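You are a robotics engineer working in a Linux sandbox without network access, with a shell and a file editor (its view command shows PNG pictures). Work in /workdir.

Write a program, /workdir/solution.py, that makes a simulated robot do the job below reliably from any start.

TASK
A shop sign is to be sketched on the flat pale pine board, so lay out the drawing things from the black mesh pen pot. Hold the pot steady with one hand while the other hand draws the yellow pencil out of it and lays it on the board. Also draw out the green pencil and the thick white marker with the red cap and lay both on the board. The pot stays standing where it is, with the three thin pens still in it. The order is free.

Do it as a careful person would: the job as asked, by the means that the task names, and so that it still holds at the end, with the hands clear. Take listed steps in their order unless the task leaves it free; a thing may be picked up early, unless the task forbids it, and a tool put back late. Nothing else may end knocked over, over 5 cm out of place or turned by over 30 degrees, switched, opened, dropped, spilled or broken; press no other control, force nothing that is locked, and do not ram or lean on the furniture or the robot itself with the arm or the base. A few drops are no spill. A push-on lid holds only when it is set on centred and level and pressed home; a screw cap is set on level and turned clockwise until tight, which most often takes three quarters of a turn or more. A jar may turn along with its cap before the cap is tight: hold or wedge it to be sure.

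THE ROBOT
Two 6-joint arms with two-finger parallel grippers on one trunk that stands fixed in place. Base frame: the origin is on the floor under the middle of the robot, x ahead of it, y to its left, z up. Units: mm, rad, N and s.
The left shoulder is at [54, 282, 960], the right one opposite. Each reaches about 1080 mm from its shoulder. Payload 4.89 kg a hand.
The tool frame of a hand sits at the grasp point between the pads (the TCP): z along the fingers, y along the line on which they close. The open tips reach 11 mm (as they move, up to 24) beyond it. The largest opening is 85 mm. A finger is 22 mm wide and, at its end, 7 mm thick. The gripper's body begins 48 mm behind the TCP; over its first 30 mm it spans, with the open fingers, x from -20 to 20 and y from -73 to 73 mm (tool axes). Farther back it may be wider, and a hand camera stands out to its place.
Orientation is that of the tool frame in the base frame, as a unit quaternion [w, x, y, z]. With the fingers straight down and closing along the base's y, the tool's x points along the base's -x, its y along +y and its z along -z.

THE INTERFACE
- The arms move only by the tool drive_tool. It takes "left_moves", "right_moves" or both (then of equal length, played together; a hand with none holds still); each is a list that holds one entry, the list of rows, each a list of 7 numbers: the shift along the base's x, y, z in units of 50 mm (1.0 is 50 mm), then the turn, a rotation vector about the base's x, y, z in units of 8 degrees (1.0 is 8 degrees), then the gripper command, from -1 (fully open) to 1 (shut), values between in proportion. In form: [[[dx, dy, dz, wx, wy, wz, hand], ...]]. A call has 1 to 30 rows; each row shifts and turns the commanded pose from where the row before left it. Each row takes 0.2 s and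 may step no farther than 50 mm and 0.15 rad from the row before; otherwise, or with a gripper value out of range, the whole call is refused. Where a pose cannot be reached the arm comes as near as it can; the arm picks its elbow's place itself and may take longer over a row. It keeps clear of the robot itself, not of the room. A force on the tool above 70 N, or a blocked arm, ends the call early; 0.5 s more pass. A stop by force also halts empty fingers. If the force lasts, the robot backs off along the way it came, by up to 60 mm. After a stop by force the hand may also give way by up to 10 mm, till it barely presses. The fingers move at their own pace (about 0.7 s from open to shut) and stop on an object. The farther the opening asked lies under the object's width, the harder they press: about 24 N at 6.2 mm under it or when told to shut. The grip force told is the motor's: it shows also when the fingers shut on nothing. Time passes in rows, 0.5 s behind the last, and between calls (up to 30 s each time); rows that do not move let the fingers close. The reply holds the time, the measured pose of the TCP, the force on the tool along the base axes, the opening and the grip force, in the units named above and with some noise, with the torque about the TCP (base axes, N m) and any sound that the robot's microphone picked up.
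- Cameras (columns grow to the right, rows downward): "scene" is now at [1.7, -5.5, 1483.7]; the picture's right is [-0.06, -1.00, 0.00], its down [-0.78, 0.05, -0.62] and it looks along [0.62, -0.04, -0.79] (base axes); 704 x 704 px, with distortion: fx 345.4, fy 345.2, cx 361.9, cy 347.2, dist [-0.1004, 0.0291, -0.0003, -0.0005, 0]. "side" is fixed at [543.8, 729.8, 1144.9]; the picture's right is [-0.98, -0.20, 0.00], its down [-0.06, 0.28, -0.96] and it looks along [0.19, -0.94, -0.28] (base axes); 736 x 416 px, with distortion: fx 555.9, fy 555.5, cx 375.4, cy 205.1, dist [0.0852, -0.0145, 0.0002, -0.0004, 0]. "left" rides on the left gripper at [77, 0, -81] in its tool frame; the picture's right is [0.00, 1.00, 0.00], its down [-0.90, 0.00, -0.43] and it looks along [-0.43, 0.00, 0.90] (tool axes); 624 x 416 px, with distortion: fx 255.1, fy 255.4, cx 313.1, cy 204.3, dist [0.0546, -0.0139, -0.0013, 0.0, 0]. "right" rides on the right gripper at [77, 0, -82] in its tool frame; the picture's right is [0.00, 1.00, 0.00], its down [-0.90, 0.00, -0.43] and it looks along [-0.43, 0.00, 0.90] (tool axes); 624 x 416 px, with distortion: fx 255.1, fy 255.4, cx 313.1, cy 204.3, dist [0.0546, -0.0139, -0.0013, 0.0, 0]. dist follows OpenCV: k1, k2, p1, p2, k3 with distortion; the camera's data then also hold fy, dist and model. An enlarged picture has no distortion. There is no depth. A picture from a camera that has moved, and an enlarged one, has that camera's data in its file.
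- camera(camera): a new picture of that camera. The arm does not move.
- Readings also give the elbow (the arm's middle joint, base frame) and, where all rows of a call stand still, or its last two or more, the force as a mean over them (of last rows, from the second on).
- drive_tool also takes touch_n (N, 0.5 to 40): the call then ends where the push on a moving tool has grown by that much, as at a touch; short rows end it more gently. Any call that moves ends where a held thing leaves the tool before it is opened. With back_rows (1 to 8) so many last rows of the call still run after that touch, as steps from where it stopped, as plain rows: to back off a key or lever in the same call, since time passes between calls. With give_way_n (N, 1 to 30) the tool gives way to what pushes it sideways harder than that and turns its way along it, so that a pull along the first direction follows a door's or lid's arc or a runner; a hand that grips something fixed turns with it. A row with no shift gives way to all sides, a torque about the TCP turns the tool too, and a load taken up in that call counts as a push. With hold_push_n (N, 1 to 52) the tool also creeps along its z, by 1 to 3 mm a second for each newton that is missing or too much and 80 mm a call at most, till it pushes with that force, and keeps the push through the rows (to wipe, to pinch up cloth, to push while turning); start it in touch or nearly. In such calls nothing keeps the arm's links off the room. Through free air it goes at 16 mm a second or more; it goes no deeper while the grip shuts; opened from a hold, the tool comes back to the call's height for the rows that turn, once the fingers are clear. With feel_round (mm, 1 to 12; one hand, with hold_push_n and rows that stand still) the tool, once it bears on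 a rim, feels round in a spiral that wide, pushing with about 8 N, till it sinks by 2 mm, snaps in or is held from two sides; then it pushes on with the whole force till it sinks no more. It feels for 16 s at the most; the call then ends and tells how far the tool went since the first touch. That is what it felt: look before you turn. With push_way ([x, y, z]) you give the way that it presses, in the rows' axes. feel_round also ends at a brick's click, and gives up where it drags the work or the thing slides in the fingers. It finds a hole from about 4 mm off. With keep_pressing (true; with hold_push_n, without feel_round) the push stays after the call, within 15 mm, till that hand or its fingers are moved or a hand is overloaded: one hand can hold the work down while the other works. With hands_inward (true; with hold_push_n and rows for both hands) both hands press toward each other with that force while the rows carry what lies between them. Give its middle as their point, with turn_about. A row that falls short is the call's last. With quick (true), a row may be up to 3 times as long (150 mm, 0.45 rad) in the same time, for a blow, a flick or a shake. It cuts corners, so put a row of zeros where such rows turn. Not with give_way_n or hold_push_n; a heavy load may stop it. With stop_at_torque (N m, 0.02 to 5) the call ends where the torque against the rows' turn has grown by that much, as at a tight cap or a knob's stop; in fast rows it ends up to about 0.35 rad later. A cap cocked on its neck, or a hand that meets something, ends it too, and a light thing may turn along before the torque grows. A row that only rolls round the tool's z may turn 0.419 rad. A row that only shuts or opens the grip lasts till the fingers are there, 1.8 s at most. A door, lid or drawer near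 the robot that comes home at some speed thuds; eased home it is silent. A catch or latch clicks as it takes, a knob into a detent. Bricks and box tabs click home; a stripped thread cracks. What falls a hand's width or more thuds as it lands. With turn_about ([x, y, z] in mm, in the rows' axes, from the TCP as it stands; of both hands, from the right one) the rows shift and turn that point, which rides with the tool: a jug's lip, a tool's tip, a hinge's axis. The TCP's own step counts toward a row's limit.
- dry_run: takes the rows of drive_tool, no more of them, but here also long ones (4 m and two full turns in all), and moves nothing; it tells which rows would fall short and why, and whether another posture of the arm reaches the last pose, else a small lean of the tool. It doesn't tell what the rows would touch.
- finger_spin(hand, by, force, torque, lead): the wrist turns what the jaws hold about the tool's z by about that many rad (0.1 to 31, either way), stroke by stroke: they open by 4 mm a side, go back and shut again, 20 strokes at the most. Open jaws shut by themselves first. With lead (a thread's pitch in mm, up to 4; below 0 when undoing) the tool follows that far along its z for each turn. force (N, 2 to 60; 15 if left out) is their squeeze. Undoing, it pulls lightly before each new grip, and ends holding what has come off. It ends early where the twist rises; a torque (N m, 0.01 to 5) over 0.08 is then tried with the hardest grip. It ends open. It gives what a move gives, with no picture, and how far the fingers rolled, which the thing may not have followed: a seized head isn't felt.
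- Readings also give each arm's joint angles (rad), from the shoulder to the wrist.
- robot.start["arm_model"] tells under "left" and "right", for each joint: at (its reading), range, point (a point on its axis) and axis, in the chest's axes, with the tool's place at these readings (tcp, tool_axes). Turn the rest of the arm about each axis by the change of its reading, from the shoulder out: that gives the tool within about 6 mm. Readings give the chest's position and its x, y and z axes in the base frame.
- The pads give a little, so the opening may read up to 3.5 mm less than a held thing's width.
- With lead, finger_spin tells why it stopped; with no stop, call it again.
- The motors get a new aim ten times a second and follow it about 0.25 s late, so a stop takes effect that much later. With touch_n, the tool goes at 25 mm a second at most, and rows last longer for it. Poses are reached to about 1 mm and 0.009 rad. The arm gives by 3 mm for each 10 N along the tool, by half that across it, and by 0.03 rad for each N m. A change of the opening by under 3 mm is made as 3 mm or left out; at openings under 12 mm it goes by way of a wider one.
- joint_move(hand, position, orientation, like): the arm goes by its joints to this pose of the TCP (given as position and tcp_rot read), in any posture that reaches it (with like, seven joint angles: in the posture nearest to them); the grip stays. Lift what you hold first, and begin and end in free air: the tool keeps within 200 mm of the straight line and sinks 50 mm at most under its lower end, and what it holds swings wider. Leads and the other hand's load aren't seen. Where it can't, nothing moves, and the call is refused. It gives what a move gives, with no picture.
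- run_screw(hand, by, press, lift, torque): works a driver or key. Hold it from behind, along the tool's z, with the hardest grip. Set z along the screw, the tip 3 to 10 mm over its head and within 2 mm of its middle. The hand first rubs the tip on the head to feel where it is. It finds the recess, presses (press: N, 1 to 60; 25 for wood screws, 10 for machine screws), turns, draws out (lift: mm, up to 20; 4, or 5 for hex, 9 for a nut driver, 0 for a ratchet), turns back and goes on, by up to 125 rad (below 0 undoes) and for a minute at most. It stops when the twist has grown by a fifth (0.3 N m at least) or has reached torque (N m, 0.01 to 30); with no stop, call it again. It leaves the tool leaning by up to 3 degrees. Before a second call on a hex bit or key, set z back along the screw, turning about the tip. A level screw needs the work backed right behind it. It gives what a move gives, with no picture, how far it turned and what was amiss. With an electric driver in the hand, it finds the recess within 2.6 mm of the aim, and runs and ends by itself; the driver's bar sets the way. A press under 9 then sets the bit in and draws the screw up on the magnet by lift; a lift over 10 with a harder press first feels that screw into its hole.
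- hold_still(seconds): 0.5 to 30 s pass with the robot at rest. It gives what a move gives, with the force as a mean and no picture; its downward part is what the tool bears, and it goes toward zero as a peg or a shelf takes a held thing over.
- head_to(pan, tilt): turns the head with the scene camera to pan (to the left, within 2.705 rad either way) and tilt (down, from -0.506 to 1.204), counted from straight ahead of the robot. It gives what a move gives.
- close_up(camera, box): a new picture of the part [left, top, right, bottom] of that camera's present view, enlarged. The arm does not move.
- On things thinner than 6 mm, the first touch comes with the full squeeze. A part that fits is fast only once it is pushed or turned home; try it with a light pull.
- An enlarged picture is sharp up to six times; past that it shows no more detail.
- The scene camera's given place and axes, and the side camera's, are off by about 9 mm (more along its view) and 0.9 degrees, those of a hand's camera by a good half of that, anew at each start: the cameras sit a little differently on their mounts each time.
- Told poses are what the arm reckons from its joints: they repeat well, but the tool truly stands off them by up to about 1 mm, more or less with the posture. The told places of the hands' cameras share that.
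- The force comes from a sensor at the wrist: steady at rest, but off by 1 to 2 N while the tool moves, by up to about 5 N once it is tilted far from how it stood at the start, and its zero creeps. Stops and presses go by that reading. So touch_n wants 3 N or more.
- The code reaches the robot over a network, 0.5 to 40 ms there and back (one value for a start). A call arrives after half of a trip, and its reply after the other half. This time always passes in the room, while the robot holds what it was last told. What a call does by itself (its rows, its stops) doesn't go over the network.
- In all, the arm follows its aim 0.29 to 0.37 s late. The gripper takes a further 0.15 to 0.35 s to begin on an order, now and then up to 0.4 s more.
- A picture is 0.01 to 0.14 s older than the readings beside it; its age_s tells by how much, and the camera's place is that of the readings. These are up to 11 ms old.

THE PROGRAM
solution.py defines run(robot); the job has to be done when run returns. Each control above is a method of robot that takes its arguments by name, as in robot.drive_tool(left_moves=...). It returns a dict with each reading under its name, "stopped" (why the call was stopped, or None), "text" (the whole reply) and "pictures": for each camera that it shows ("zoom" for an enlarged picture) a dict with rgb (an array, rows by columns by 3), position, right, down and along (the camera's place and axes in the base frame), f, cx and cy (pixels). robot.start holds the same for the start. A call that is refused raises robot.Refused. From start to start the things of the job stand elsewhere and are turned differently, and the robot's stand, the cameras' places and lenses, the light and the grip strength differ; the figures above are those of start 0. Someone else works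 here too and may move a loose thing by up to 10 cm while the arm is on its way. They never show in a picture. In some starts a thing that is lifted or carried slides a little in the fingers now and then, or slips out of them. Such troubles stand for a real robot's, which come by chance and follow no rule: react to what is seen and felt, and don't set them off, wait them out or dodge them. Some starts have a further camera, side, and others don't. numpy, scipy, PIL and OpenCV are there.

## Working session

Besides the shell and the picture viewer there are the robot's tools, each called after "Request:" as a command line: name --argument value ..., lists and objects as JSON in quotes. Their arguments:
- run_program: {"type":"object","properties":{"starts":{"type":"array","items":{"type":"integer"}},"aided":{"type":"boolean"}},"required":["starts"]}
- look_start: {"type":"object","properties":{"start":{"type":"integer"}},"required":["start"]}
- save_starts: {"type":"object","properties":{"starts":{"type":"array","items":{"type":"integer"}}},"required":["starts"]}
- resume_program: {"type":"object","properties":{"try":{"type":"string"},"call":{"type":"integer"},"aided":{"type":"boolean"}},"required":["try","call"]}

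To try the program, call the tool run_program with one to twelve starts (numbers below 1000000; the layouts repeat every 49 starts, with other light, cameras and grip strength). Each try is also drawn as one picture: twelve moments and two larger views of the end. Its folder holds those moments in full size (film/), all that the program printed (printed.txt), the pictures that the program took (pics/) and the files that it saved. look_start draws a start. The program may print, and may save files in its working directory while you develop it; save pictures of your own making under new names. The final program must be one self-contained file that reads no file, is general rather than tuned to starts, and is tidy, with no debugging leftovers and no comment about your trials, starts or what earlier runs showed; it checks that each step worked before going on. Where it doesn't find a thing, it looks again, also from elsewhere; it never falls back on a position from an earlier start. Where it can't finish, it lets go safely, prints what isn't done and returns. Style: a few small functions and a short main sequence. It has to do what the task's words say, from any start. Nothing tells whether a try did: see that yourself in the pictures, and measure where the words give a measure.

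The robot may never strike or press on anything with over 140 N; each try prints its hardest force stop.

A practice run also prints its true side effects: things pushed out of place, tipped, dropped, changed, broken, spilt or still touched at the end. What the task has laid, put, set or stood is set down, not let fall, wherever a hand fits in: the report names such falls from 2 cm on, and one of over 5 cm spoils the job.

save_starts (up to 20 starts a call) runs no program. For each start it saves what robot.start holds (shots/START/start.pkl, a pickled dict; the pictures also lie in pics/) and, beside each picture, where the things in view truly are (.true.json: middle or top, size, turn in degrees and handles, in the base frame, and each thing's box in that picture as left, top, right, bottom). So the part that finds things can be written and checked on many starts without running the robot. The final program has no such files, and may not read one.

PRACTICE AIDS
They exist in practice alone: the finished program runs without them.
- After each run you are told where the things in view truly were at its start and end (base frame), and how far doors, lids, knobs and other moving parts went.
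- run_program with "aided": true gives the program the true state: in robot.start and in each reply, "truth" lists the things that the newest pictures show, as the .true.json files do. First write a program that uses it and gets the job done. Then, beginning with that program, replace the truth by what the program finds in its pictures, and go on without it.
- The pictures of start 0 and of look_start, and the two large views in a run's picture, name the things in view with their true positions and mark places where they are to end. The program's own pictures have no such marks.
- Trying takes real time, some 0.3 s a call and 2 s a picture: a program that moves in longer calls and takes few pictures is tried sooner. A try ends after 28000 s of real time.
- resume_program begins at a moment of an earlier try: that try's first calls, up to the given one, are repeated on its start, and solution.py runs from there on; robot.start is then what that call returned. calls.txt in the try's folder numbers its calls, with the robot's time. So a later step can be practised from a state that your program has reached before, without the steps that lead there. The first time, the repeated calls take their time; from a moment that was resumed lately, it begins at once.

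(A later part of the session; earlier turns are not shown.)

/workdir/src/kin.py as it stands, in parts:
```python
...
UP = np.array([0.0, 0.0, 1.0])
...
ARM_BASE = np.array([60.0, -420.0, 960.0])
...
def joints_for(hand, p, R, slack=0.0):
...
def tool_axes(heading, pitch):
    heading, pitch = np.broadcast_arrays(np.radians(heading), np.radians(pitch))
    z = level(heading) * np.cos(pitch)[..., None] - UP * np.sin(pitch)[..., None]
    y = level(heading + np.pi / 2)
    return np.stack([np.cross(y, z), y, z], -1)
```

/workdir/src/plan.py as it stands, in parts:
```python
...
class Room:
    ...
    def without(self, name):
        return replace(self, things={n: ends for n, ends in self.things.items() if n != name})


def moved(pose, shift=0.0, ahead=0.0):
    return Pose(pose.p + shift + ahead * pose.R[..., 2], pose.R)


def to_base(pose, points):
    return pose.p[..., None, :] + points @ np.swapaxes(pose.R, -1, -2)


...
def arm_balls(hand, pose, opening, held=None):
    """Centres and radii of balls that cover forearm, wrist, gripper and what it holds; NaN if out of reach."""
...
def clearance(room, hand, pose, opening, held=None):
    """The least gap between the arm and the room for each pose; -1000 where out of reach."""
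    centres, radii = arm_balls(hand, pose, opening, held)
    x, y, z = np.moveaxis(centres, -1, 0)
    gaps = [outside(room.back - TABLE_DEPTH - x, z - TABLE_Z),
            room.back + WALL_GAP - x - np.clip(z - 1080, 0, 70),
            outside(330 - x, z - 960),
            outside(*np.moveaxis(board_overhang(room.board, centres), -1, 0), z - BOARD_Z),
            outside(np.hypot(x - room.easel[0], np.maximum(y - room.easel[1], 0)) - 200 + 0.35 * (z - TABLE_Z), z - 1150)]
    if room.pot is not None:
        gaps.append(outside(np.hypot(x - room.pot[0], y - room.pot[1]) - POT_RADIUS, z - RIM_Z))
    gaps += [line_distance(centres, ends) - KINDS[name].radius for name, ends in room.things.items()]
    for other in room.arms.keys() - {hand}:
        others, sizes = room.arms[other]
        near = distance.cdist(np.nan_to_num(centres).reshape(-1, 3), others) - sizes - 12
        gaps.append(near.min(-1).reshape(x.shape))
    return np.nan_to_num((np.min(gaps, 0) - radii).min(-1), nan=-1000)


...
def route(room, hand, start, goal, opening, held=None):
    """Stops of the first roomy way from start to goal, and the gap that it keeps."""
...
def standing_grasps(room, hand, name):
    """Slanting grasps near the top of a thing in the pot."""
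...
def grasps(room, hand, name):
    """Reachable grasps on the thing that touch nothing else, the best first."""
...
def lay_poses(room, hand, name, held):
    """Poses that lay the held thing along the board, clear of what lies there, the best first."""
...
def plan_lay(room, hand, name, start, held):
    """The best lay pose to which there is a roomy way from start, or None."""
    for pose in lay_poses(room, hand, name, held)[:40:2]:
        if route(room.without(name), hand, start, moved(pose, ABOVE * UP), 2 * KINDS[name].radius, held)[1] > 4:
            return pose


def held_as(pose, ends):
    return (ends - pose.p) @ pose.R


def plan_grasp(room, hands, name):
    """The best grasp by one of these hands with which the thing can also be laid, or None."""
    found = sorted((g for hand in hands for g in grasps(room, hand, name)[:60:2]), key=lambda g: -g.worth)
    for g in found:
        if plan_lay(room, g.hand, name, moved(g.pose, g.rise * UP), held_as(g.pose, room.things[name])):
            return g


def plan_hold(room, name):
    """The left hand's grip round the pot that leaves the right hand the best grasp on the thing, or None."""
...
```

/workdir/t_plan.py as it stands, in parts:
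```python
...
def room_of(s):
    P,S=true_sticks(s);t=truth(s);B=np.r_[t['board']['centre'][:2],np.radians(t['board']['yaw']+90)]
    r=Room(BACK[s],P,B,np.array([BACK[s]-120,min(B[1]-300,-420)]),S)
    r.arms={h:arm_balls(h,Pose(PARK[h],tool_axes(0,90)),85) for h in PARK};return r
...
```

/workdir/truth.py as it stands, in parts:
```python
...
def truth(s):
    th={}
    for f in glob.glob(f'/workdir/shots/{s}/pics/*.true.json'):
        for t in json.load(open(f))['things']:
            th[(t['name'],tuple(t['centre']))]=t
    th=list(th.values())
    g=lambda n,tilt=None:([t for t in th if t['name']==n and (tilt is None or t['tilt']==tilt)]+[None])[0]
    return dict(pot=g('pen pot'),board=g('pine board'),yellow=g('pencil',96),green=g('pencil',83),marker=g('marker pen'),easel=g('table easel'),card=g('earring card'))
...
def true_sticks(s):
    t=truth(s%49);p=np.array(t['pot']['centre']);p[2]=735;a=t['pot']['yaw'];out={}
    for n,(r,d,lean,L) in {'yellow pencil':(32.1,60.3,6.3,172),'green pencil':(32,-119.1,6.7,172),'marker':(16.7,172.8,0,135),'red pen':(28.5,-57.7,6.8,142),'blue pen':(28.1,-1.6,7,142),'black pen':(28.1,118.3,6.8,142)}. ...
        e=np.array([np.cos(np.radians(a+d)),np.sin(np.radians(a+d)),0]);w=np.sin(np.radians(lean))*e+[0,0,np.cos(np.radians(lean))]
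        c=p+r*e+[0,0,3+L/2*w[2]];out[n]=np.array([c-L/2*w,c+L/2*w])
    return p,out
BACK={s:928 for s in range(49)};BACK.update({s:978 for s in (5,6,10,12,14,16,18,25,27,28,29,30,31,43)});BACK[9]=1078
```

```bash
cd /workdir && cat src/vis.py && cat solution.py
```

```text
from src.kin import *
from scipy import ndimage
from collections import namedtuple
TABLE_Z, POT_RADIUS, POT_HEIGHT, POT_FLOOR = 735.0, 40.0, 98.0, 3.0
BOARD_SIZE = np.array([260.0, 200.0, 20.0])
RIM_Z, BOARD_Z = TABLE_Z + POT_HEIGHT, TABLE_Z + BOARD_SIZE[2]
Kind = namedtuple("Kind", "length radius grips bands")
KINDS = {"yellow pencil": Kind(172, 4.0, (22, 30, 38), [("yellow", 25, 148, 14), ("pink", 165, 170, 4)]),
         "green pencil": Kind(172, 4.0, (22, 30, 38), [("green", 25, 148, 14), ("pink", 165, 170, 4)]),
         "marker": Kind(135, 9.0, (12, 17, 22), [("white", 56, 120, 10), ("red", 130, 134, 8), ("red", 10, 40, 4)]),
         "red pen": Kind(142, 5.0, (), [("red", 60, 128, 12)]),
         "blue pen": Kind(142, 5.0, (), [("blue", 55, 128, 12)]),
         "black pen": Kind(142, 5.0, (), [("black", 104, 128, 8), ("black", 50, 90, 3)])}

def project(view, points):
    d = points - view["position"]
    depth = np.maximum(d @ view["along"], 1.0)
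    x, y = d @ view["right"] / depth, d @ view["down"] / depth
    k1, k2 = view.get("dist", (0, 0))[:2]
    r2 = np.minimum(x * x + y * y, 3.0)
    scale = view["f"] * (1 + k1 * r2 + k2 * r2 * r2)
    return view["cx"] + x * scale, view["cy"] + y * scale

def sample(view, image, points, outside=0.0):
    u, v = project(view, points)
    return ndimage.map_coordinates(image, [v, u], order=1, cval=outside)

def blur(view, image, size, near):
    sigma = size * view["f"] / np.linalg.norm(near - view["position"])
    return cv2.GaussianBlur(image.astype(np.float32), (0, 0), max(sigma, 0.5))

def grid(*axes):
    return np.stack(np.meshgrid(*axes, indexing="ij"), -1).reshape(-1, len(axes))

def refine(score, start, spread, rounds=10, count=150):
    random, best = np.random.default_rng(0), np.array(start, float)
    for step in range(rounds):
        tries = best + random.normal(size=(count, len(best))) * spread * 0.75 ** step
        best = tries[np.argsort(score(tries))[-count // 15:]].mean(0)
    return best, score(best[None])[0]

def light(view):
    return np.log(view["rgb"].max(-1) + 25.0)

def contrast(view, image, edge, step):
    rise = sample(view, image, edge + step, np.nan) - sample(view, image, edge - step, np.nan)
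    return np.nan_to_num(np.tanh(1.5 * rise))

def pad_outline():
    end = [((x, 42.5, 11), (0, -0.6, 0.8)) for x in np.linspace(-6, 6, 7)]
    back = [((-11, 42.5, z), (-0.5, -0.85, 0)) for z in np.linspace(-8, 6, 7)]
    tip = [((10, y, 10), (0.8, 0, 0.6)) for y in np.linspace(43.2, 47, 5)]
    edge = np.array(end + back + tip)
    return np.concatenate([edge, edge * [1, -1, 1]]).transpose(1, 0, 2)

def mount_error(views):
    edge, out = pad_outline()
    lights = [blur(v, light(v), 0.4, v["tool"][0]) for v in views]
    def score(errors, gap=0.6):
        seen = edge - errors[:, None, :3] - np.cross(errors[:, None, 3:] * [-0.55, 0, 0.83], edge - [0, 0, 11])
        return np.mean([contrast(v, image, v["tool"][0] + seen @ v["tool"][1].T, gap * out @ v["tool"][1].T)
                        for v, image in zip(views, lights)], axis=(0, 2))
    coarse = grid(*[np.arange(-14, 14.1, 1.4)] * 3, [0.0])
    return refine(score, coarse[np.argmax(score(coarse, 1.2))], np.array([1.2, 0.7, 1.2, 0.008]))

def corrected(view, error):
    p, R = view["tool"]
    turn = Rotation.from_rotvec(R @ (error[3] * np.array([-0.55, 0, 0.83])))
    pivot = p + 11 * R[:, 2]
    axes = {k: turn.apply(view[k]) for k in ("right", "down", "along")}
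    return dict(view, position=pivot + turn.apply(view["position"] - pivot) + R @ error[:3], **axes)

def pot_score(view, near, gap):
    image = blur(view, light(view), gap / 2, near)
    foot, rim = np.radians(np.arange(-90, 91, 10)), np.radians(np.arange(70, 291, 12.2))
    heights = np.r_[1.0 + 3 * np.sin(foot) ** 4, POT_HEIGHT - 2.5 * np.sin(rim) ** 2]
    def score(centres):
        ray = unit(view["position"] - centres - 45 * UP)[:, None]
        out = level(np.arctan2(ray[..., 1], ray[..., 0]) + np.r_[foot, rim])
        edge = centres[:, None] + POT_RADIUS * out + heights[:, None] * UP
        return contrast(view, image, edge, gap * unit(np.cross(np.cross(UP, out), ray))).mean(-1)
    return score

def find_pot(views, near, span=40):
    tries = near + grid(*[np.arange(-span, span + 1, 2.5)] * 2, [0.0])
    pot = tries[np.argmax(sum(pot_score(v, near, 2.5)(tries) for v in views))]
    seen, scores, weights = [], [], []
    for view in views:
        score, plane = pot_score(view, pot, 1.0), np.array([view["right"], view["down"]])
        shift, value = refine(lambda s: score(pot + s @ plane), (0, 0), 2.5)
        seen.append(pot + shift @ plane), scores.append(value), weights.append(plane * [[1.0], [0.3]])
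    rows = np.vstack(weights)[:, :2]
    pot = pot + np.r_[np.linalg.lstsq(rows, np.concatenate([w @ (s - pot) for w, s in zip(weights, seen)]))[0], 0]
    aligned = [dict(v, position=v["position"] + pot - s - v["along"] * ((pot - s) @ v["along"])) for v, s in zip(views, seen)]
    return pot, np.mean(scores), aligned

def colour_map(view, colour):
    r, g, b = np.moveaxis(cv2.GaussianBlur(view["rgb"].astype(np.float32), (0, 0), 0.7), -1, 0)
    most, least = np.maximum(np.maximum(r, g), b), np.minimum(np.minimum(r, g), b)
    ramp = lambda value, low, high: np.clip((value - low) / (high - low), 0, 1)
    if colour == "green":
        return ramp((g - np.maximum(r, b)) / (g + 20), 0.0, 0.2)
    if colour == "blue":
        return ramp((b - np.maximum(r, g)) / (b + 20), 0.08, 0.3)
    if colour == "yellow":
        return ramp((np.minimum(r, g) - b) / (most + 20), 0.3, 0.55)
    if colour == "red":
        return ramp((r - g - b) / (r + 120), 0.1, 0.45)
    if colour == "pink":
        return ramp(g / (r + 1), 0.42, 0.52) * ramp(-g / (r + 1), -0.85, -0.75) * ramp(b / (g + 1), 0.68, 0.8) * ramp(r, 60, 110)
    if colour == "white":
        return ramp(least / (most + 1), 0.55, 0.8) * ramp(least, 45, 80)
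    return ramp(-most, -70, -35)

def ridge_map(view, colour, radius, near):
    shown = colour_map(view, colour)
    pixels = radius * view["f"] / np.linalg.norm(near - view["position"])
    inner, outer = [cv2.blur(shown, (2 * round(k * pixels) + 1,) * 2) for k in (1.05, 3)]
    return blur(view, np.maximum(inner - outer, 0) / 0.65, 0.7, near)

def stick_score(views, kind, near):
    ridges = {band[0]: [ridge_map(view, band[0], kind.radius, near) for view in views] for band in kind.bands}
    def score(foot, way):
        found = [sample(view, ridge, foot[:, None] + np.linspace(*span)[:, None] * way[:, None])
                 for colour, *span in kind.bands for view, ridge in zip(views, ridges[colour])]
        return np.hstack(found).mean(-1)
    return score

def find_standing(views, name, pot):
    kind = KINDS[name]
    score = stick_score(views, kind, pot + 100 * UP)
    def axis(xy):
        foot = pot + np.c_[xy[:, :2], np.full(len(xy), POT_FLOOR)]
        return foot, unit(pot + np.c_[xy[:, 2:], np.full(len(xy), POT_HEIGHT)] - foot)
    def fit(xy):
        foot, way = axis(xy)
        outside = np.maximum(np.linalg.norm(xy.reshape(-1, 2, 2), axis=-1) + kind.radius - 37, 0).sum(-1)
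        return score(foot, way) - 0.02 * outside
    disc = lambda step: [xy for xy in grid(*[np.arange(-36, 37, step)] * 2) if np.hypot(*xy) < 38 - kind.radius]
    tries = np.array([[*a, *b] for a in disc(9.0) for b in disc(3.0)])
    best, value = refine(fit, tries[np.argmax(fit(tries))], np.array([4, 4, 1.5, 1.5]))
    foot, way = axis(best[None])
    return np.array([foot[0], foot[0] + kind.length * way[0]]), value

TABLE_DEPTH = 350.0
def paleness(view):
    r, g, b = np.moveaxis(np.log(view["rgb"] + 20.0), -1, 0)
    return g + b - r

def find_back_edge(views, near):
    tries = np.arange(near[0], 1300.0)
    edge = grid(tries, near[1] + np.arange(-300, 301, 15.0), [TABLE_Z]).reshape(len(tries), -1, 3)
    fall = sum(contrast(v, blur(v, np.log(v["rgb"][..., 1] + 25.0), 1.5, near), edge, [-6, 0, 0]).mean(-1) for v in views)
    return tries[np.argmax(ndimage.gaussian_filter1d(fall, 3))]

def board_axes(yaw):
    return np.stack([level(yaw), level(yaw + np.pi / 2)], -2)

def board_score(views, near, gap):
    images = [blur(v, paleness(v), gap / 2, near) for v in views]
    sides = [(out, np.array(out) + t * np.array(out[::-1])) for out in ((1, 0), (-1, 0), (0, 1), (0, -1))
             for t in np.linspace(-0.85, 0.85, 8)]
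    outs, edges = np.array(sides).transpose(1, 0, 2)
    def score(places):
        axes, total = board_axes(places[:, 2]), 0
        out, top = outs @ axes, np.c_[places[:, :2], np.full(len(places), BOARD_Z)][:, None] + edges * BOARD_SIZE[:2] / 2 @ axes
        for view, image in zip(views, images):
            facing = dot(view["position"] - top, out)[..., None] > 0
            total = total + contrast(view, 2 * image, top - facing * BOARD_SIZE[2] * UP, -gap * out)
        sides = total.reshape(len(places), 4, -1).mean(-1) / len(views)
        return (sides.mean(-1) + sides.min(-1)) / 2
    return score

def find_board(views, near, span):
    tries = grid(*[np.arange(c - s, c + s, 14.0) for c, s in zip(near, span)], np.radians(np.arange(0, 180, 10)))
    best = tries[np.argmax(board_score(views, near, 14)(tries))]
    return refine(board_score(views, near, 6), best, np.array([7, 7, 0.06]))

def spot_pot(view, back):
    middle = np.array([back - TABLE_DEPTH / 2, 100, TABLE_Z])
    tries = middle + grid(np.arange(-165, 166, 4.0), np.arange(-500, 501, 4.0), [0.0])
    scores = pot_score(view, middle, 4)(tries)
    return tries[np.argmax(scores)], scores.max(), scores[np.linalg.norm(tries - tries[np.argmax(scores)], axis=1) > 120].max()
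import numpy as np, cv2
from scipy.spatial.transform import Rotation
UP = np.array([0.0, 0.0, 1.0])
MIRROR = {"right": np.array([1.0, 1.0, 1.0]), "left": np.array([1.0, -1.0, 1.0])}
ARM_BASE = np.array([60.0, -420.0, 960.0])
UPPER, FORE, OFFSET, WRIST, TOOL = 425.0, 392.0, 134.0, 100.0, 242.0
LIMITS = np.array([[-1.2, -1.2, 0.16, -1.1, 0.25, -2.98], [1.6, 1.9, 2.75, 4.7, 2.85, 2.98]])

def unit(v):
    return v / np.linalg.norm(v, axis=-1, keepdims=True)
def dot(a, b):
    return np.sum(a * b, axis=-1)
def level(heading):
    return np.stack([np.cos(heading), np.sin(heading), 0 * heading], -1)

def joints_for(hand, p, R):
    m = MIRROR[hand]
    x, z = R[..., 0] * m, R[..., 2] * m
    c = p * m - TOOL * z - ARM_BASE
    with np.errstate(invalid="ignore"):
        q1 = np.arctan2(c[..., 1], c[..., 0]) - np.arcsin(OFFSET / np.hypot(c[..., 0], c[..., 1]))
        e, n = level(q1), level(q1 + np.pi / 2)
        tip = np.arctan2(dot(z, e), -z[..., 2])
        r, h = dot(c, e) - WRIST * np.cos(tip), c[..., 2] - WRIST * np.sin(tip)
        q3 = np.arccos((r * r + h * h - UPPER ** 2 - FORE ** 2) / (2 * UPPER * FORE))
        q2 = np.arctan2(r, h) - np.arctan2(FORE * np.sin(q3), UPPER + FORE * np.cos(q3))
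        x0 = -np.cos(tip)[..., None] * e - np.sin(tip)[..., None] * UP
        q6 = np.arctan2(dot(x, np.cross(z, x0)), dot(x, x0))
        q = np.stack([q1, q2, q3, q2 + q3 + tip, np.arccos(dot(z, n)), q6], -1)
    return np.where(np.all((q > LIMITS[0]) & (q < LIMITS[1]), -1, keepdims=True), q, np.nan)

def pose_at(hand, q):
    q1, q2, q3, q4, q5, q6 = np.moveaxis(q[..., None], -2, 0)
    e, n = level(q1[..., 0]), level(q1[..., 0] + np.pi / 2)
    ray = lambda a: np.sin(a) * e + np.cos(a) * UP
    a = ray(q2 + q3 - q4 + np.pi / 2)
    z = np.cos(q5) * n + np.sin(q5) * ray(q2 + q3 - q4 + np.pi)
    x = -np.cos(q6) * a - np.sin(q6) * np.cross(z, a)
    elbow = ARM_BASE + UPPER * ray(q2)
    wrist = elbow + FORE * ray(q2 + q3)
    centre = wrist + OFFSET * n + WRIST * a
    m = MIRROR[hand]
    links = np.stack([elbow + 138 * n, elbow, wrist, wrist + OFFSET * n, centre, centre + 110 * z], -2)
    return (centre + TOOL * z) * m, np.stack([x * m, np.cross(z * m, x * m), z * m], -1), links * m

def reading(r, hand):
    R = Rotation.from_quat(r[hand + "_tcp_rot"], scalar_first=True).as_matrix()
    return np.array(r[hand + "_position"]), R

def tool_axes(heading, pitch):
    heading, pitch = np.broadcast_arrays(np.radians(heading), np.radians(pitch))
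    z = level(heading) * np.cos(pitch)[..., None] - UP * np.sin(pitch)[..., None]
    y = level(heading + np.pi / 2)
    return np.stack([np.cross(y, z), y, z], -1)
import pickle,time
def proj(p,P):
    d=np.asarray(P,float)-p['position']; z=d@p['along']; x=d@p['right']/z; y=d@p['down']/z
    k=p.get('dist',[0]*5); r=x*x+y*y; s=1+k[0]*r+k[1]*r*r
    return np.array([p['cx']+p['f']*x*s,p['cy']+p['f']*y*s]),z
def go(robot,r,h,P,R,g,**k):
    q0=joints_for(h,*reading(r,h));q1=joints_for(h,np.array(P,float),R)
    for n in range(1,31):
        p,RR,_=pose_at(h,np.linspace(q0,q1,n+1))
        d=np.diff(p,axis=0);w=Rotation.from_matrix(RR[1:]@RR[:-1].transpose(0,2,1)).as_rotvec()
        if np.linalg.norm(d,axis=1).max()<45 and np.linalg.norm(w,axis=1).max()<.14:break
    rows=np.c_[d/50,w/np.radians(8),np.full(n,g)].tolist()
    r=robot.drive_tool(**{h+'_moves':[rows]},**k)
    if r['stopped']: print(r['stopped'])
    return r
def view(T,heading,el,d):
    R=tool_axes(heading,el+25.5)
    return T-d*tool_axes(heading,el)[:,2]-R@[77,0,-81],R
def run(robot):
    s=r=robot.start
    out=[]
    th={t['name']:t for t in s['truth']}
    pot=np.array(th['pen pot']['centre']);board=np.array(th['pine board']['centre'])
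    def keep(tag,h,z):
        k='zoom' if 'zoom' in z['pictures'] else h
        p=dict(z['pictures'][k]);p['rgb']=cv2.imencode('.png',p['rgb'])[1]
        out.append(dict(tag=tag,cam=h,pic=p,pose=reading(r,h) if h!='scene' else None,truth=z['truth'],clock=r['clock']))
    park={'right':[450,-450,1050],'left':[450,500,1050]}
    for h in park: r=go(robot,r,h,park[h],tool_axes(0,90),-1)
    keep('full','scene',robot.camera(camera='scene'))
    u,z=proj(s['pictures']['scene'],[780,70,760])
    keep('table','scene',robot.close_up(camera='scene',box=[int(u[0]-180),max(0,int(u[1]-180)),int(u[0]+180),int(u[1]+180)]))
    T=np.array([pot[0],pot[1],825.])
    for h,views in (('left',[(-70,25),(-25,25),(20,25),(-30,45)]),('right',[(20,25),(65,25),(45,45)])):
        for hd,el in views:
            P,R=view(T,hd,el,290)
            if np.isnan(joints_for(h,P,R)[0]) or P[0]>860: print('no',h,hd,el);continue
            r=go(robot,r,h,P,R,-1)
            keep(f'pot {hd} {el}',h,robot.close_up(camera=h,box=[171,110,455,299]))
        if h=='right':
            P,R=view(board+[-20,0,0],10,55,340);r=go(robot,r,h,P,R,-1)
            keep('board',h,robot.camera(camera=h))
        r=go(robot,r,h,park[h],tool_axes(0,90),-1)
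    pickle.dump(out,open('views.pkl','wb'))
```

```bash
cd /workdir && cat > t_dbg.py <<'E'
from t_plan import *
r=room_of(0)
print(r.pot,r.board,r.easel)
for hand in ('left','right'):
    pose,op,rise,w=standing_grasps(r,hand,'green pencil')
    q=joints_for(hand,*pose);print(hand,np.isfinite(q[:,0]).mean())
    c=clearance(r.without('green pencil'),hand,pose,op);print(np.sort(c)[-10:])
    i=np.argmax(c);print(pose.R[i].round(2),pose.p[i])
    g=grasps(r,hand,'green pencil');print(len(g))
    if g:
        held=held_as(g[0].pose,r.things['green pencil']);print(held)
        print(len(lay_poses(r,hand,'green pencil',held)))
print(tool_axes(0,30).round(2),tool_axes(0,90).round(2))
E
python3 t_dbg.py
```

```text
[810. 169. 735.] [ 701.         -142.            1.81514242] [ 808. -442.]
left 0.9708333333333333
[-85.91228626 -85.84866037 -85.80655677 -85.79910888 -85.75689739
 -85.70993924 -85.60000136 -85.55445595 -85.45896298 -85.29516778]
[[-0.75  0.47  0.47]
 [ 0.4   0.88 -0.24]
 [-0.53  0.   -0.85]] [767.50694915 190.03338946 899.69631887]
0
right 0.6666666666666666
[-85.94194231 -85.91228626 -85.84866037 -85.80655677 -85.75689739
 -85.70993924 -85.60000136 -85.55445595 -85.45896298 -85.29516778]
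[[-0.75  0.47  0.47]
 [ 0.4   0.88 -0.24]
 [-0.53  0.   -0.85]] [767.50694915 190.03338946 899.69631887]
0
[[-0.5   0.    0.87]
 [ 0.    1.    0.  ]
 [-0.87  0.   -0.5 ]] [[-1.  0.  0.]
 [ 0.  1.  0.]
 [-0.  0. -1.]]
```

View /workdir/start0/pics/000_scene.png

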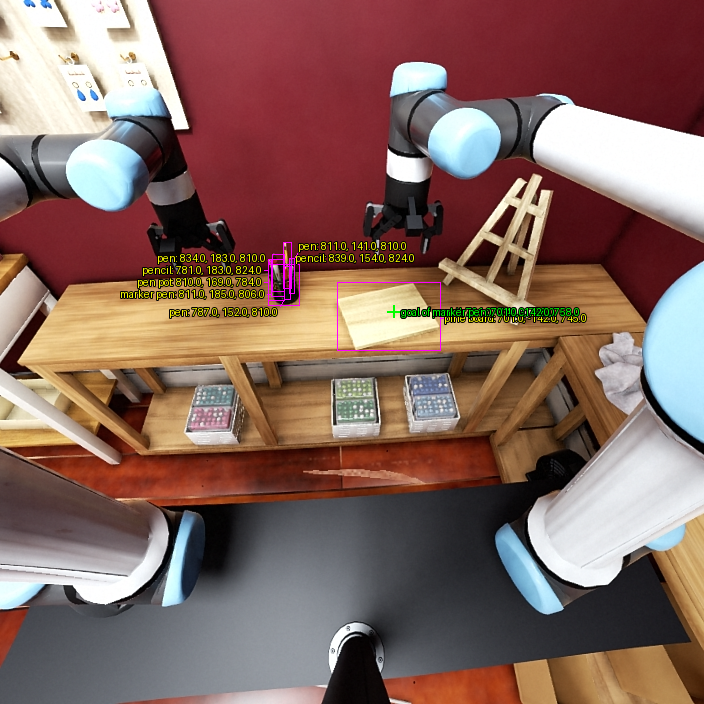

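```bash
cd /workdir && sed -i 's/outside(330 - x, z - 960)/outside(x - 330, z - 960)/' src/plan.py && python3 t_dbg.py && timeout 550 python3 t_plan.py 0 1 2 4 5 9 18 32 42 45
```

```text
[810. 169. 735.] [ 701.         -142.            1.81514242] [ 808. -442.]
left 0.9708333333333333
[16.15880242 16.28195236 16.52902997 16.53482476 16.56923715 16.58618355
 16.58750169 17.1175696  17.11762756 17.17543509]
[[-0.41  0.46  0.78]
 [ 0.22  0.89 -0.41]
 [-0.88  0.   -0.47]] [762.80984987 192.47854458 894.01767087]
593
[[ 1.10221380e+02  2.36757995e-14  9.12052977e+01]
 [-3.12568092e+01  2.12581690e-14 -6.61045756e+00]]
224
right 0.6666666666666666
[15.8451788  16.03738597 16.12661283 16.28195236 16.52902997 16.53482476
 16.56923715 16.58618355 17.11762756 17.17543509]
[[-0.41  0.46  0.78]
 [ 0.22  0.89 -0.41]
 [-0.88  0.   -0.47]] [762.80984987 192.47854458 894.01767087]
340
[[ 1.10221380e+02  2.36757995e-14  9.12052977e+01]
 [-3.12568092e+01  2.12581690e-14 -6.61045756e+00]]
254
[[-0.5   0.    0.87]
 [ 0.    1.    0.  ]
 [-0.87  0.   -0.5 ]] [[-1.  0.  0.]
 [ 0.  1.  0.]
 [-0.  0. -1.]]
0: g:l -20/28 d38 c12 w14 lay -76/57 n1 | m:l -27/34 d17 c7 w11 lay -76/58 n1 | hold -45/26 z801 c9 y:r 78/34 d22 c13 w13 lay 79/55 n1 |  8s
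1: g:l 40/28 d38 c13 w14 lay -41/57 n2 | m:l 32/16 d17 c9 w11 lay -41/76 n1 | hold -45/26 z801 c10 y:r 32/46 d22 c12 w13 lay -41/52 n2 |  7s
2: g:l 92/28 d38 c13 w14 lay -49/57 n2 | m:l 85/22 d17 c9 w11 lay -49/70 n1 | hold -45/26 z801 c12 y:r 100/58 d38 c6 w11 lay -49/40 n3 |  5s
4: g:l 18/40 d22 c13 w13 lay -73/58 n1 |  NONE markerhold -60/26 z801 c12 y:r 18/28 d38 c8 w13 lay -73/58 n2 |  6s
5: g:l -95/34 d22 c13 w13 lay 1/56 n1 | m:l -95/58 d12 c3 w6 lay 1/34 n1 | hold -60/26 z801 c9 y:r 18/46 d38 c10 w13 lay -7/40 n2 |  4s
9: g:l -102/28 d38 c13 w14 lay -33/57 n2 | m:l -110/28 d17 c8 w11 lay -17/64 n2 | hold -45/22 z801 c13 y:r 55/28 d38 c12 w14 lay -17/58 n2 |  7s
18: g:l -35/28 d38 c12 w14 lay -85/57 n1 | m:l -42/28 d17 c8 w11 lay -85/64 n1 | hold -45/26 z801 c11 y:r 18/34 d22 c14 w11 lay -77/61 n2 |  7s
32: g:l -65/28 d38 c13 w14 lay -96/57 n1 | m:l -72/16 d17 c10 w11 lay -96/76 n2 |  NO HOLD 6s
42: g:l 70/28 d38 c13 w14 lay 64/57 n1 | m:l 63/28 d17 c7 w11 lay 41/62 n1 |  NO HOLD 6s
45: g:l -27/40 d22 c12 w12 lay -11/52 n2 |  NONE markerhold -45/26 z801 c10 y:r 48/28 d38 c12 w14 lay -11/58 n2 |  6s
```

```bash
cd /workdir && (python3 t_plan.py $(seq 0 24) > /tmp/a.txt & python3 t_plan.py $(seq 25 48) > /tmp/b.txt; wait); cat /tmp/a.txt /tmp/b.txt
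```

```text
0: g:l -20/28 d38 c12 w14 lay -76/57 n1 | m:l -27/34 d17 c7 w11 lay -76/58 n1 | hold -45/26 z801 c9 y:r 78/34 d22 c13 w13 lay 79/55 n1 |  8s
1: g:l 40/28 d38 c13 w14 lay -41/57 n2 | m:l 32/16 d17 c9 w11 lay -41/76 n1 | hold -45/26 z801 c10 y:r 32/46 d22 c12 w13 lay -41/52 n2 |  6s
2: g:l 92/28 d38 c13 w14 lay -49/57 n2 | m:l 85/22 d17 c9 w11 lay -49/70 n1 | hold -45/26 z801 c12 y:r 100/58 d38 c6 w11 lay -49/40 n3 |  5s
3: g:l -27/46 d38 c12 w13 lay -98/39 n1 | m:l -50/34 d22 c5 w11 lay -98/58 n1 | hold -60/26 z801 c9 y:r 100/28 d38 c9 w13 lay -98/59 n2 |  4s
4: g:l 18/40 d22 c13 w13 lay -73/58 n1 |  NONE markerhold -60/26 z801 c12 y:r 18/28 d38 c8 w13 lay -73/58 n2 |  5s
5: g:l -95/34 d22 c13 w13 lay 1/56 n1 | m:l -95/58 d12 c3 w6 lay 1/34 n1 | hold -60/26 z801 c9 y:r 18/46 d38 c10 w13 lay -7/40 n2 |  4s
6: g:l 32/40 d22 c13 w13 lay 6/56 n1 |  NONE markerhold -75/26 z801 c11 y:r 85/40 d22 c12 w13 lay 14/54 n2 |  6s
7: g:l 32/46 d22 c13 w13 lay -79/53 n1 | m:l -58/52 d12 c1 w4 lay -79/40 n1 | hold -45/26 z801 c8 y:r 25/28 d38 c11 w14 lay 101/58 n2 |  6s
8: g:r 108/28 d38 c13 w14 lay 37/57 n1 | m:l 100/28 d17 c8 w11 lay 37/64 n1 | hold 0/26 z801 c8 y:r 32/58 d30 c11 w12 lay 21/37 n2 |  6s
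9: g:l -102/28 d38 c13 w14 lay -33/57 n2 | m:l -110/28 d17 c8 w11 lay -17/64 n2 | hold -45/22 z801 c13 y:r 55/28 d38 c12 w14 lay -17/58 n2 |  6s
10: g:l 10/40 d22 c13 w13 lay -4/56 n1 | m:r 108/16 d12 c1 w4 lay -4/76 n1 | hold -75/26 z801 c9 y:r 78/52 d38 c5 w9 lay -4/44 n1 |  5s
11: g:l -102/28 d38 c12 w14 lay -88/57 n2 | m:l -110/16 d17 c8 w10 lay -80/76 n2 | hold -75/26 z801 c10 y:r 48/28 d38 c11 w14 lay -70/56 n2 |  4s
12: g:l -27/40 d22 c13 w13 lay -86/56 n1 | m:r 78/34 d22 c2 w6 lay -86/58 n1 | hold 0/26 z801 c8 y:r 48/46 d22 c7 w11 lay 72/49 n2 |  6s
13: g:l 25/28 d38 c13 w14 lay -95/57 n1 | m:l 18/28 d17 c7 w11 lay -95/64 n2 | hold -45/26 z801 c12 y:r 25/40 d22 c12 w13 lay 67/56 n2 |  7s
14: g:l -58/28 d38 c12 w14 lay -98/57 n1 | m:l -65/34 d17 c8 w11 lay -90/58 n1 | hold -45/26 z801 c10 y:r 85/34 d38 c9 w13 lay -55/47 n2 |  7s
15: g:l 18/52 d30 c11 w13 lay -9/45 n1 |  NONE markerhold -75/26 z801 c10 y:r 70/46 d30 c9 w12 lay -9/48 n2 |  6s
16: g:l -5/40 d22 c13 w13 lay -21/58 n1 |  NONE markerhold -75/26 z801 c10 y:r 78/58 d38 c10 w12 lay -29/36 n2 |  6s
17: g:l -110/28 d38 c10 w13 lay 36/58 n3 | m:l -95/58 d12 c3 w6 lay 36/34 n1 | hold -60/30 z801 c9 y:r 48/28 d38 c11 w14 lay 28/58 n2 |  4s
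18: g:l -35/28 d38 c12 w14 lay -85/57 n1 | m:l -42/28 d17 c8 w11 lay -85/64 n1 | hold -45/26 z801 c11 y:r 18/34 d22 c14 w11 lay -77/61 n2 |  7s
19: g:l -110/28 d38 c12 w14 lay -55/58 n2 | m:l -80/58 d12 c3 w7 lay -55/34 n2 | hold -45/26 z801 c9 y:r 40/28 d38 c12 w14 lay -55/58 n2 |  5s
20: g:l 32/28 d38 c12 w14 lay 10/57 n1 | m:l 18/34 d17 c8 w11 lay 10/58 n1 | hold -45/26 z801 c13 y:r 85/58 d38 c10 w13 lay 2/37 n2 |  6s
21: g:l 92/28 d38 c13 w14 lay -68/57 n1 | m:l 85/22 d17 c9 w11 lay -68/70 n1 | hold 0/26 z801 c9 y:r 40/52 d22 c14 w12 lay -68/45 n1 |  6s
22: g:l -35/28 d38 c12 w14 lay -2/57 n2 | m:l -42/34 d17 c7 w11 lay -2/58 n2 | hold -45/26 z801 c11 y:r 63/34 d22 c13 w13 lay -2/57 n1 |  6s
23: g:l 2/40 d22 c13 w13 lay -92/56 n1 | m:r 108/46 d22 c1 w5 lay -72/45 n1 | hold 0/26 z801 c12 y:r 108/58 d22 c1 w5 lay -67/39 n2 |  6s
24: g:l 33/52 d30 c11 w13 lay 5/45 n1 |  NONE markerhold -75/26 z801 c11 y:r 100/52 d30 c12 w13 lay 5/43 n2 |  4s
25: g:l 40/52 d30 c12 w13 lay -58/45 n1 |  NONE markerhold -75/26 z801 c10 y:r -5/28 d38 c11 w14 lay -58/58 n2 |  6s
26: g:l 48/28 d38 c12 w14 lay -83/58 n2 | m:r 33/34 d17 c7 w11 lay -83/58 n2 | hold -45/26 z801 c9 y:r 92/40 d22 c14 w13 lay -91/55 n3 |  5s
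27: g:l -110/28 d38 c11 w14 lay -66/58 n2 | m:l -80/58 d12 c3 w6 lay -58/34 n1 | hold -60/26 z801 c11 y:r 32/28 d38 c11 w14 lay -66/58 n2 |  4s
28: g:l -80/28 d38 c9 w13 lay 10/59 n3 | m:l -65/58 d12 c3 w6 lay 10/34 n2 | hold -45/26 z801 c11 y:r 48/28 d38 c11 w14 lay 10/58 n2 |  7s
29: g:l -88/34 d22 c13 w13 lay -1/56 n1 | m:l -88/58 d12 c2 w5 lay -1/34 n1 | hold -60/26 z801 c8 y:r 25/28 d38 c11 w14 lay -9/58 n2 |  7s
30: g:l -95/40 d30 c11 w13 lay 45/48 n4 | m:l -95/58 d12 c3 w6 lay 45/34 n4 | hold -45/26 z801 c8 y:r 18/28 d38 c11 w14 lay 37/58 n2 |  7s
31: g:l 78/28 d38 c12 w14 lay -74/57 n1 | m:l 70/34 d17 c8 w11 lay -74/58 n1 | hold -45/26 z801 c10 y:r 85/40 d22 c10 w12 lay -74/58 n2 |  6s
32: g:l -65/28 d38 c13 w14 lay -96/57 n1 | m:l -72/16 d17 c10 w11 lay -96/76 n2 |  NO HOLD 6s
33: g:l 108/28 d30 c12 w13 lay -25/57 n1 | m:l 108/34 d22 c6 w11 lay -41/58 n1 |  NO HOLD 4s
34: g:l -95/28 d38 c9 w13 lay -116/59 n3 | m:l -88/58 d12 c3 w7 lay 40/33 n3 | hold -45/26 z801 c8 y:r 32/28 d38 c12 w14 lay 38/56 n2 |  7s
35: g:l -50/34 d22 c12 w13 lay -91/55 n1 | m:l -50/52 d12 c1 w4 lay 38/36 n2 | hold -45/26 z801 c9 y:r 32/22 d38 c11 w14 lay -69/55 n2 |  10s
36: g:l -20/28 d38 c12 w14 lay -80/57 n1 | m:l -27/34 d17 c7 w11 lay -72/58 n1 | hold -45/26 z801 c9 y:r 78/34 d22 c13 w13 lay -33/50 n2 |  17s
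37: g:l 10/34 d22 c10 w12 lay -97/62 n1 |  NONE marker NO HOLD 5s
38: g:l -58/34 d22 c13 w13 lay -23/56 n2 | m:l -58/58 d12 c2 w5 lay -15/34 n1 | hold -45/26 z801 c9 y:r 32/28 d38 c11 w14 lay -23/58 n2 |  7s
39: g:r 48/28 d38 c11 w14 lay -56/58 n2 | m:r 25/40 d22 c6 w10 lay -56/52 n1 | hold -60/26 z801 c8 y:r 85/40 d22 c14 w13 lay -56/56 n2 |  4s
40: g:l 55/52 d30 c11 w13 lay 40/45 n1 | m:l -102/58 d12 c2 w5 lay 40/34 n1 | hold -60/30 z801 c8 y:r 63/34 d22 c12 w13 lay 16/53 n2 |  4s
41: g:l -88/28 d38 c12 w14 lay -86/58 n1 | m:l -95/16 d22 c6 w10 lay -86/76 n2 | hold -45/26 z801 c11 y:r 63/28 d38 c12 w14 lay -78/58 n2 |  6s
42: g:l 70/28 d38 c13 w14 lay 64/57 n1 | m:l 63/28 d17 c7 w11 lay 41/62 n1 |  NO HOLD 6s
43: g:l 2/40 d22 c11 w12 lay -96/56 n2 |  NONE markerhold -45/26 z801 c9 y:r 40/28 d38 c12 w14 lay 68/58 n1 |  6s
44: g:l -88/28 d38 c13 w14 lay 42/57 n3 | m:l -95/16 d17 c9 w11 lay 42/76 n4 | hold -45/26 z801 c11 y:r 70/28 d38 c11 w14 lay 24/56 n2 |  7s
45: g:l -27/40 d22 c12 w12 lay -11/52 n2 |  NONE markerhold -45/26 z801 c10 y:r 48/28 d38 c12 w14 lay -11/58 n2 |  6s
46: g:r 32/28 d38 c12 w14 lay -105/57 n2 | m:l 18/34 d17 c8 w11 lay -105/58 n2 | hold -45/26 z801 c13 y:r 108/52 d30 c12 w13 lay 57/40 n2 |  6s
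47: g:l -88/34 d22 c13 w13 lay 10/57 n3 | m:l -88/58 d12 c2 w5 lay 10/34 n1 | hold -60/26 z801 c9 y:r 25/28 d38 c11 w14 lay 2/58 n2 |  6s
48:  NONE green pencil NONE markerhold -60/26 z801 c8 y:r 10/28 d38 c12 w14 lay -100/58 n2 |  10s
```

```bash
cd /workdir && cat > t_plan.py <<'E'
from src.plan import *
from truth import *
import time,sys
def room_of(s):
    P,S=true_sticks(s);t=truth(s);B=np.r_[t['board']['centre'][:2],np.radians(t['board']['yaw']+90)]
    r=Room(BACK[s],P,B,np.array([BACK[s]-120,min(B[1]-300,-420)]),S)
    r.arms={h:arm_balls(h,Pose(PARK[h],tool_axes(0,90)),85) for h in PARK};return r
def ang(R):
    z=R[:,2];return f'{np.degrees(np.arctan2(z[1],z[0])):.0f}/{np.degrees(np.arcsin(-z[2])):.0f}'
if __name__=='__main__':
  for s in map(int,sys.argv[1:]) if sys.argv[1:] else range(49):
    r=room_of(s);o=f'{s}: ';t=time.process_time();todo=['green pencil','yellow pencil','marker']
    while todo:
      for n in todo:
        rr=r
        if n[0]=='y':
            h=plan_hold(r,n)
            if not h: continue
            g=h[2];o+=f'hold {ang(h[0].R)} c{h[1]:.0f} ';rr=replace(r,arms={'left':arm_balls('left',h[0],78)})
        else: g=plan_grasp(r,['left','right'],n)
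        if not g: continue
        held=held_as(g.pose,r.things[n]);up=moved(g.pose,g.rise*UP);lay=plan_lay(rr,g.hand,n,up,held)
        way,gap=route(rr.without(n),g.hand,up,moved(lay,ABOVE*UP),8,held)
        c=clearance(rr.without(n),g.hand,g.pose,g.opening)
        o+=f'{n[0]}:{g.hand[0]} {ang(g.pose.R)} c{c:.0f} w{g.worth:.0f} n{len(way)} | '
        r.things[n]=to_base(lay,held);todo.remove(n);break
      else: o+=f' NONE {todo}';break
    print(o,f'{time.process_time()-t:.0f}s',flush=True)
E
(python3 t_plan.py $(seq 0 24) > /tmp/a.txt & python3 t_plan.py $(seq 25 48) > /tmp/b.txt; wait); cat /tmp/a.txt /tmp/b.txt; python3 -c "
from t_plan import *
for s in (32,33,37,42,48,23,12):
    r=room_of(s);print(s,r.back,r.pot,{n[0]:(e[1]-r.pot)[:2].round() for n,e in r.things.items() if n[0] in 'ygm'},np.hypot(*(r.pot-ARM_BASE)[:2]).round())
"
```

```text
0: g:l -20/28 c12 w14 n1 | hold -45/26 c9 y:r 78/34 c13 w13 n1 | m:l -27/34 c7 w11 n2 |  9s
1: g:l 40/28 c13 w14 n2 | hold -45/26 c10 y:r 32/46 c12 w13 n2 | m:l 32/16 c9 w11 n2 |  6s
2: g:l 92/28 c13 w14 n2 | hold -45/26 c12 y:r 100/58 c6 w11 n3 | m:l 85/22 c9 w11 n2 |  5s
3: g:l -27/46 c12 w13 n1 | hold -60/26 c9 y:r 100/28 c9 w13 n2 | m:l -50/34 c5 w11 n2 |  4s
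4: g:l 18/40 c13 w13 n1 | hold -60/26 c12 y:r 18/28 c8 w13 n2 | m:l 25/34 c10 w8 n2 |  6s
5: g:l -95/34 c13 w13 n1 | hold -60/26 c9 y:r 18/46 c10 w13 n2 | m:l 40/34 c9 w8 n2 |  4s
6: g:l 32/40 c13 w13 n1 | hold -75/26 c11 y:r 85/40 c12 w13 n2 | m:r 10/34 c6 w8 n1 |  6s
7: g:l 32/46 c13 w13 n1 | hold -45/26 c8 y:r 25/28 c11 w14 n2 | m:l 70/34 c9 w8 n2 |  6s
8: g:r 108/28 c13 w14 n1 | hold 0/26 c8 y:r 32/58 c11 w12 n2 | m:l 100/28 c8 w11 n1 |  6s
9: g:l -102/28 c13 w14 n2 | hold -45/22 c13 y:r 55/28 c12 w14 n2 | m:l -110/28 c8 w11 n2 |  6s
10: g:l 10/40 c13 w13 n1 | hold -75/26 c9 y:r 78/52 c5 w9 n2 | m:l -12/34 c6 w9 n1 |  6s
11: g:l -102/28 c12 w14 n2 | hold -75/26 c10 y:r 48/28 c11 w14 n2 | m:l -110/16 c8 w10 n2 |  4s
12: g:l -27/40 c13 w13 n1 | hold 0/26 c8 y:r 48/46 c7 w11 n2 | m:l -50/34 c6 w8 n1 |  6s
13: g:l 25/28 c13 w14 n1 | hold -45/26 c12 y:r 25/40 c12 w13 n2 | m:l 18/28 c7 w11 n2 |  7s
14: g:l -58/28 c12 w14 n1 | hold -45/26 c10 y:r 100/40 c11 w13 n2 | m:l -65/34 c8 w11 n2 |  6s
15: g:l 18/52 c11 w13 n1 | hold -75/26 c10 y:r 70/46 c9 w12 n2 | m:l 2/34 c6 w7 n2 |  6s
16: g:l -5/40 c13 w13 n1 | hold -75/26 c10 y:r 78/58 c10 w12 n2 | m:l 2/34 c6 w7 n2 |  6s
17: g:l -110/28 c10 w13 n3 | hold -60/30 c9 y:r 48/28 c11 w14 n2 | m:l 70/34 c9 w8 n2 |  4s
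18: g:l -35/28 c12 w14 n1 | hold -45/26 c11 y:r 18/34 c14 w11 n2 | m:l -42/28 c8 w11 n2 |  7s
19: g:l -110/28 c12 w14 n2 | hold -45/26 c9 y:r 40/28 c12 w14 n2 | m:l 85/34 c6 w9 n3 |  5s
20: g:l 32/28 c12 w14 n1 | hold -45/26 c13 y:r 85/58 c10 w13 n2 | m:l 18/34 c8 w11 n2 |  7s
21: g:l 92/28 c13 w14 n1 | hold 0/26 c9 y:r 40/52 c14 w12 n1 | m:l 85/22 c9 w11 n1 |  7s
22: g:l -35/28 c12 w14 n2 | hold -45/26 c11 y:r 63/34 c13 w13 n1 | m:l -42/34 c7 w11 n2 |  6s
23: g:l 2/40 c13 w13 n1 | hold -75/26 c9 y:r 85/58 c2 w5 n2 | m:l -20/34 c6 w8 n1 |  6s
24: g:l 33/52 c11 w13 n1 | hold -75/26 c11 y:r 100/52 c12 w13 n2 | m:l 18/58 c10 w7 n1 |  3s
25: g:l 40/52 c12 w13 n1 | hold -75/26 c10 y:r -5/28 c11 w14 n2 | m:l 18/34 c9 w8 n1 |  6s
26: g:l 48/28 c12 w14 n2 | hold -45/26 c9 y:r 92/40 c14 w13 n3 | m:r 33/34 c7 w11 n2 |  5s
27: g:l -110/28 c11 w14 n2 | hold -60/26 c11 y:r 32/28 c11 w14 n2 | m:l 78/34 c9 w8 n2 |  4s
28: g:l -80/28 c9 w13 n3 | hold -45/26 c11 y:r 48/28 c11 w14 n2 | m:l 92/58 c9 w6 n2 |  7s
29: g:l -88/34 c13 w13 n1 | hold -60/26 c8 y:r 25/28 c11 w14 n2 | m:l 48/34 c10 w9 n2 |  6s
30: g:l -95/40 c11 w13 n4 | hold -45/26 c8 y:r 18/28 c11 w14 n2 | m:l 63/34 c9 w8 n2 |  7s
31: g:l 78/28 c12 w14 n1 | hold -45/26 c10 y:r 85/40 c10 w12 n2 | m:l 70/34 c8 w11 n1 |  6s
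32: g:l -65/28 c13 w14 n1 | m:l -72/16 c10 w11 n2 |  NONE ['yellow pencil'] 8s
33: g:l 108/28 c12 w13 n1 | m:l 108/34 c6 w11 n1 |  NONE ['yellow pencil'] 6s
34: g:l -95/28 c9 w13 n3 | hold -45/26 c8 y:r 32/28 c12 w14 n2 | m:l 78/34 c10 w9 n2 |  7s
35: g:l -50/34 c12 w13 n1 | hold -45/26 c9 y:r 40/28 c11 w14 n2 | m:l 78/34 c8 w7 n1 |  7s
36: g:l -20/28 c12 w14 n1 | hold -45/26 c9 y:r 78/34 c13 w13 n2 | m:l -27/34 c7 w11 n2 |  6s
37: g:l 10/34 c10 w12 n1 |  NONE ['yellow pencil', 'marker'] 5s
38: g:l -58/34 c13 w13 n2 | hold -45/26 c9 y:r 32/28 c11 w14 n2 | m:l 78/34 c9 w8 n2 |  6s
39: g:r 48/28 c11 w14 n2 | hold -60/26 c8 y:r 85/40 c14 w13 n2 | m:r 25/40 c6 w10 n2 |  4s
40: g:l 55/52 c11 w13 n1 | hold -60/30 c8 y:r 63/34 c12 w13 n2 | m:l 40/34 c6 w7 n2 |  4s
41: g:l -88/28 c12 w14 n1 | hold -45/26 c11 y:r 63/28 c12 w14 n2 | m:l -102/16 c10 w11 n1 |  7s
42: g:l 70/28 c13 w14 n1 | m:l 63/28 c7 w11 n1 |  NONE ['yellow pencil'] 9s
43: g:l 2/40 c11 w12 n2 | hold -45/26 c9 y:r 40/28 c12 w14 n1 | m:l -42/46 c0 w2 n1 |  7s
44: g:l -88/28 c13 w14 n3 | hold -45/26 c11 y:r 70/28 c11 w14 n2 | m:l -95/16 c9 w11 n4 |  6s
45: g:l -27/40 c12 w12 n2 | hold -45/26 c10 y:r 48/28 c12 w14 n2 | m:l 85/16 c3 w3 n1 |  6s
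46: g:r 32/28 c12 w14 n2 | hold -45/26 c13 y:r 108/52 c12 w13 n2 | m:l 18/34 c8 w11 n2 |  6s
47: g:l -88/34 c13 w13 n3 | hold -60/26 c9 y:r 25/28 c11 w14 n2 | m:l 48/34 c6 w9 n2 |  6s
48: hold -60/26 c8 y:r 10/28 c12 w14 n1 | g:l 10/28 c6 w10 n2 | m:r 55/34 c6 w9 n1 |  10s
32 928 [838. 410. 735.] {'y': array([ 10., -40.]), 'g': array([-11.,  41.]), 'm': array([13., 10.])} 1138.0
33 928 [718. 337. 735.] {'y': array([-15.,  39.]), 'g': array([ 16., -39.]), 'm': array([-12., -12.])} 1003.0
37 928 [887. 201. 735.] {'y': array([-30.,  29.]), 'g': array([ 31., -29.]), 'm': array([ -6., -16.])} 1034.0
42 928 [864. 360. 735.] {'y': array([20., 36.]), 'g': array([-20., -37.]), 'm': array([-17.,   2.])} 1120.0
48 928 [887.  77. 735.] {'y': array([-38., -17.]), 'g': array([38., 18.]), 'm': array([ 12., -11.])} 965.0
23 928 [774. 116. 735.] {'y': array([-26.,  33.]), 'g': array([ 26., -33.]), 'm': array([ -8., -15.])} 893.0
12 978 [913. 123. 735.] {'y': array([-5., 41.]), 'g': array([  6., -42.]), 'm': array([-14.,  -8.])} 1011.0
```

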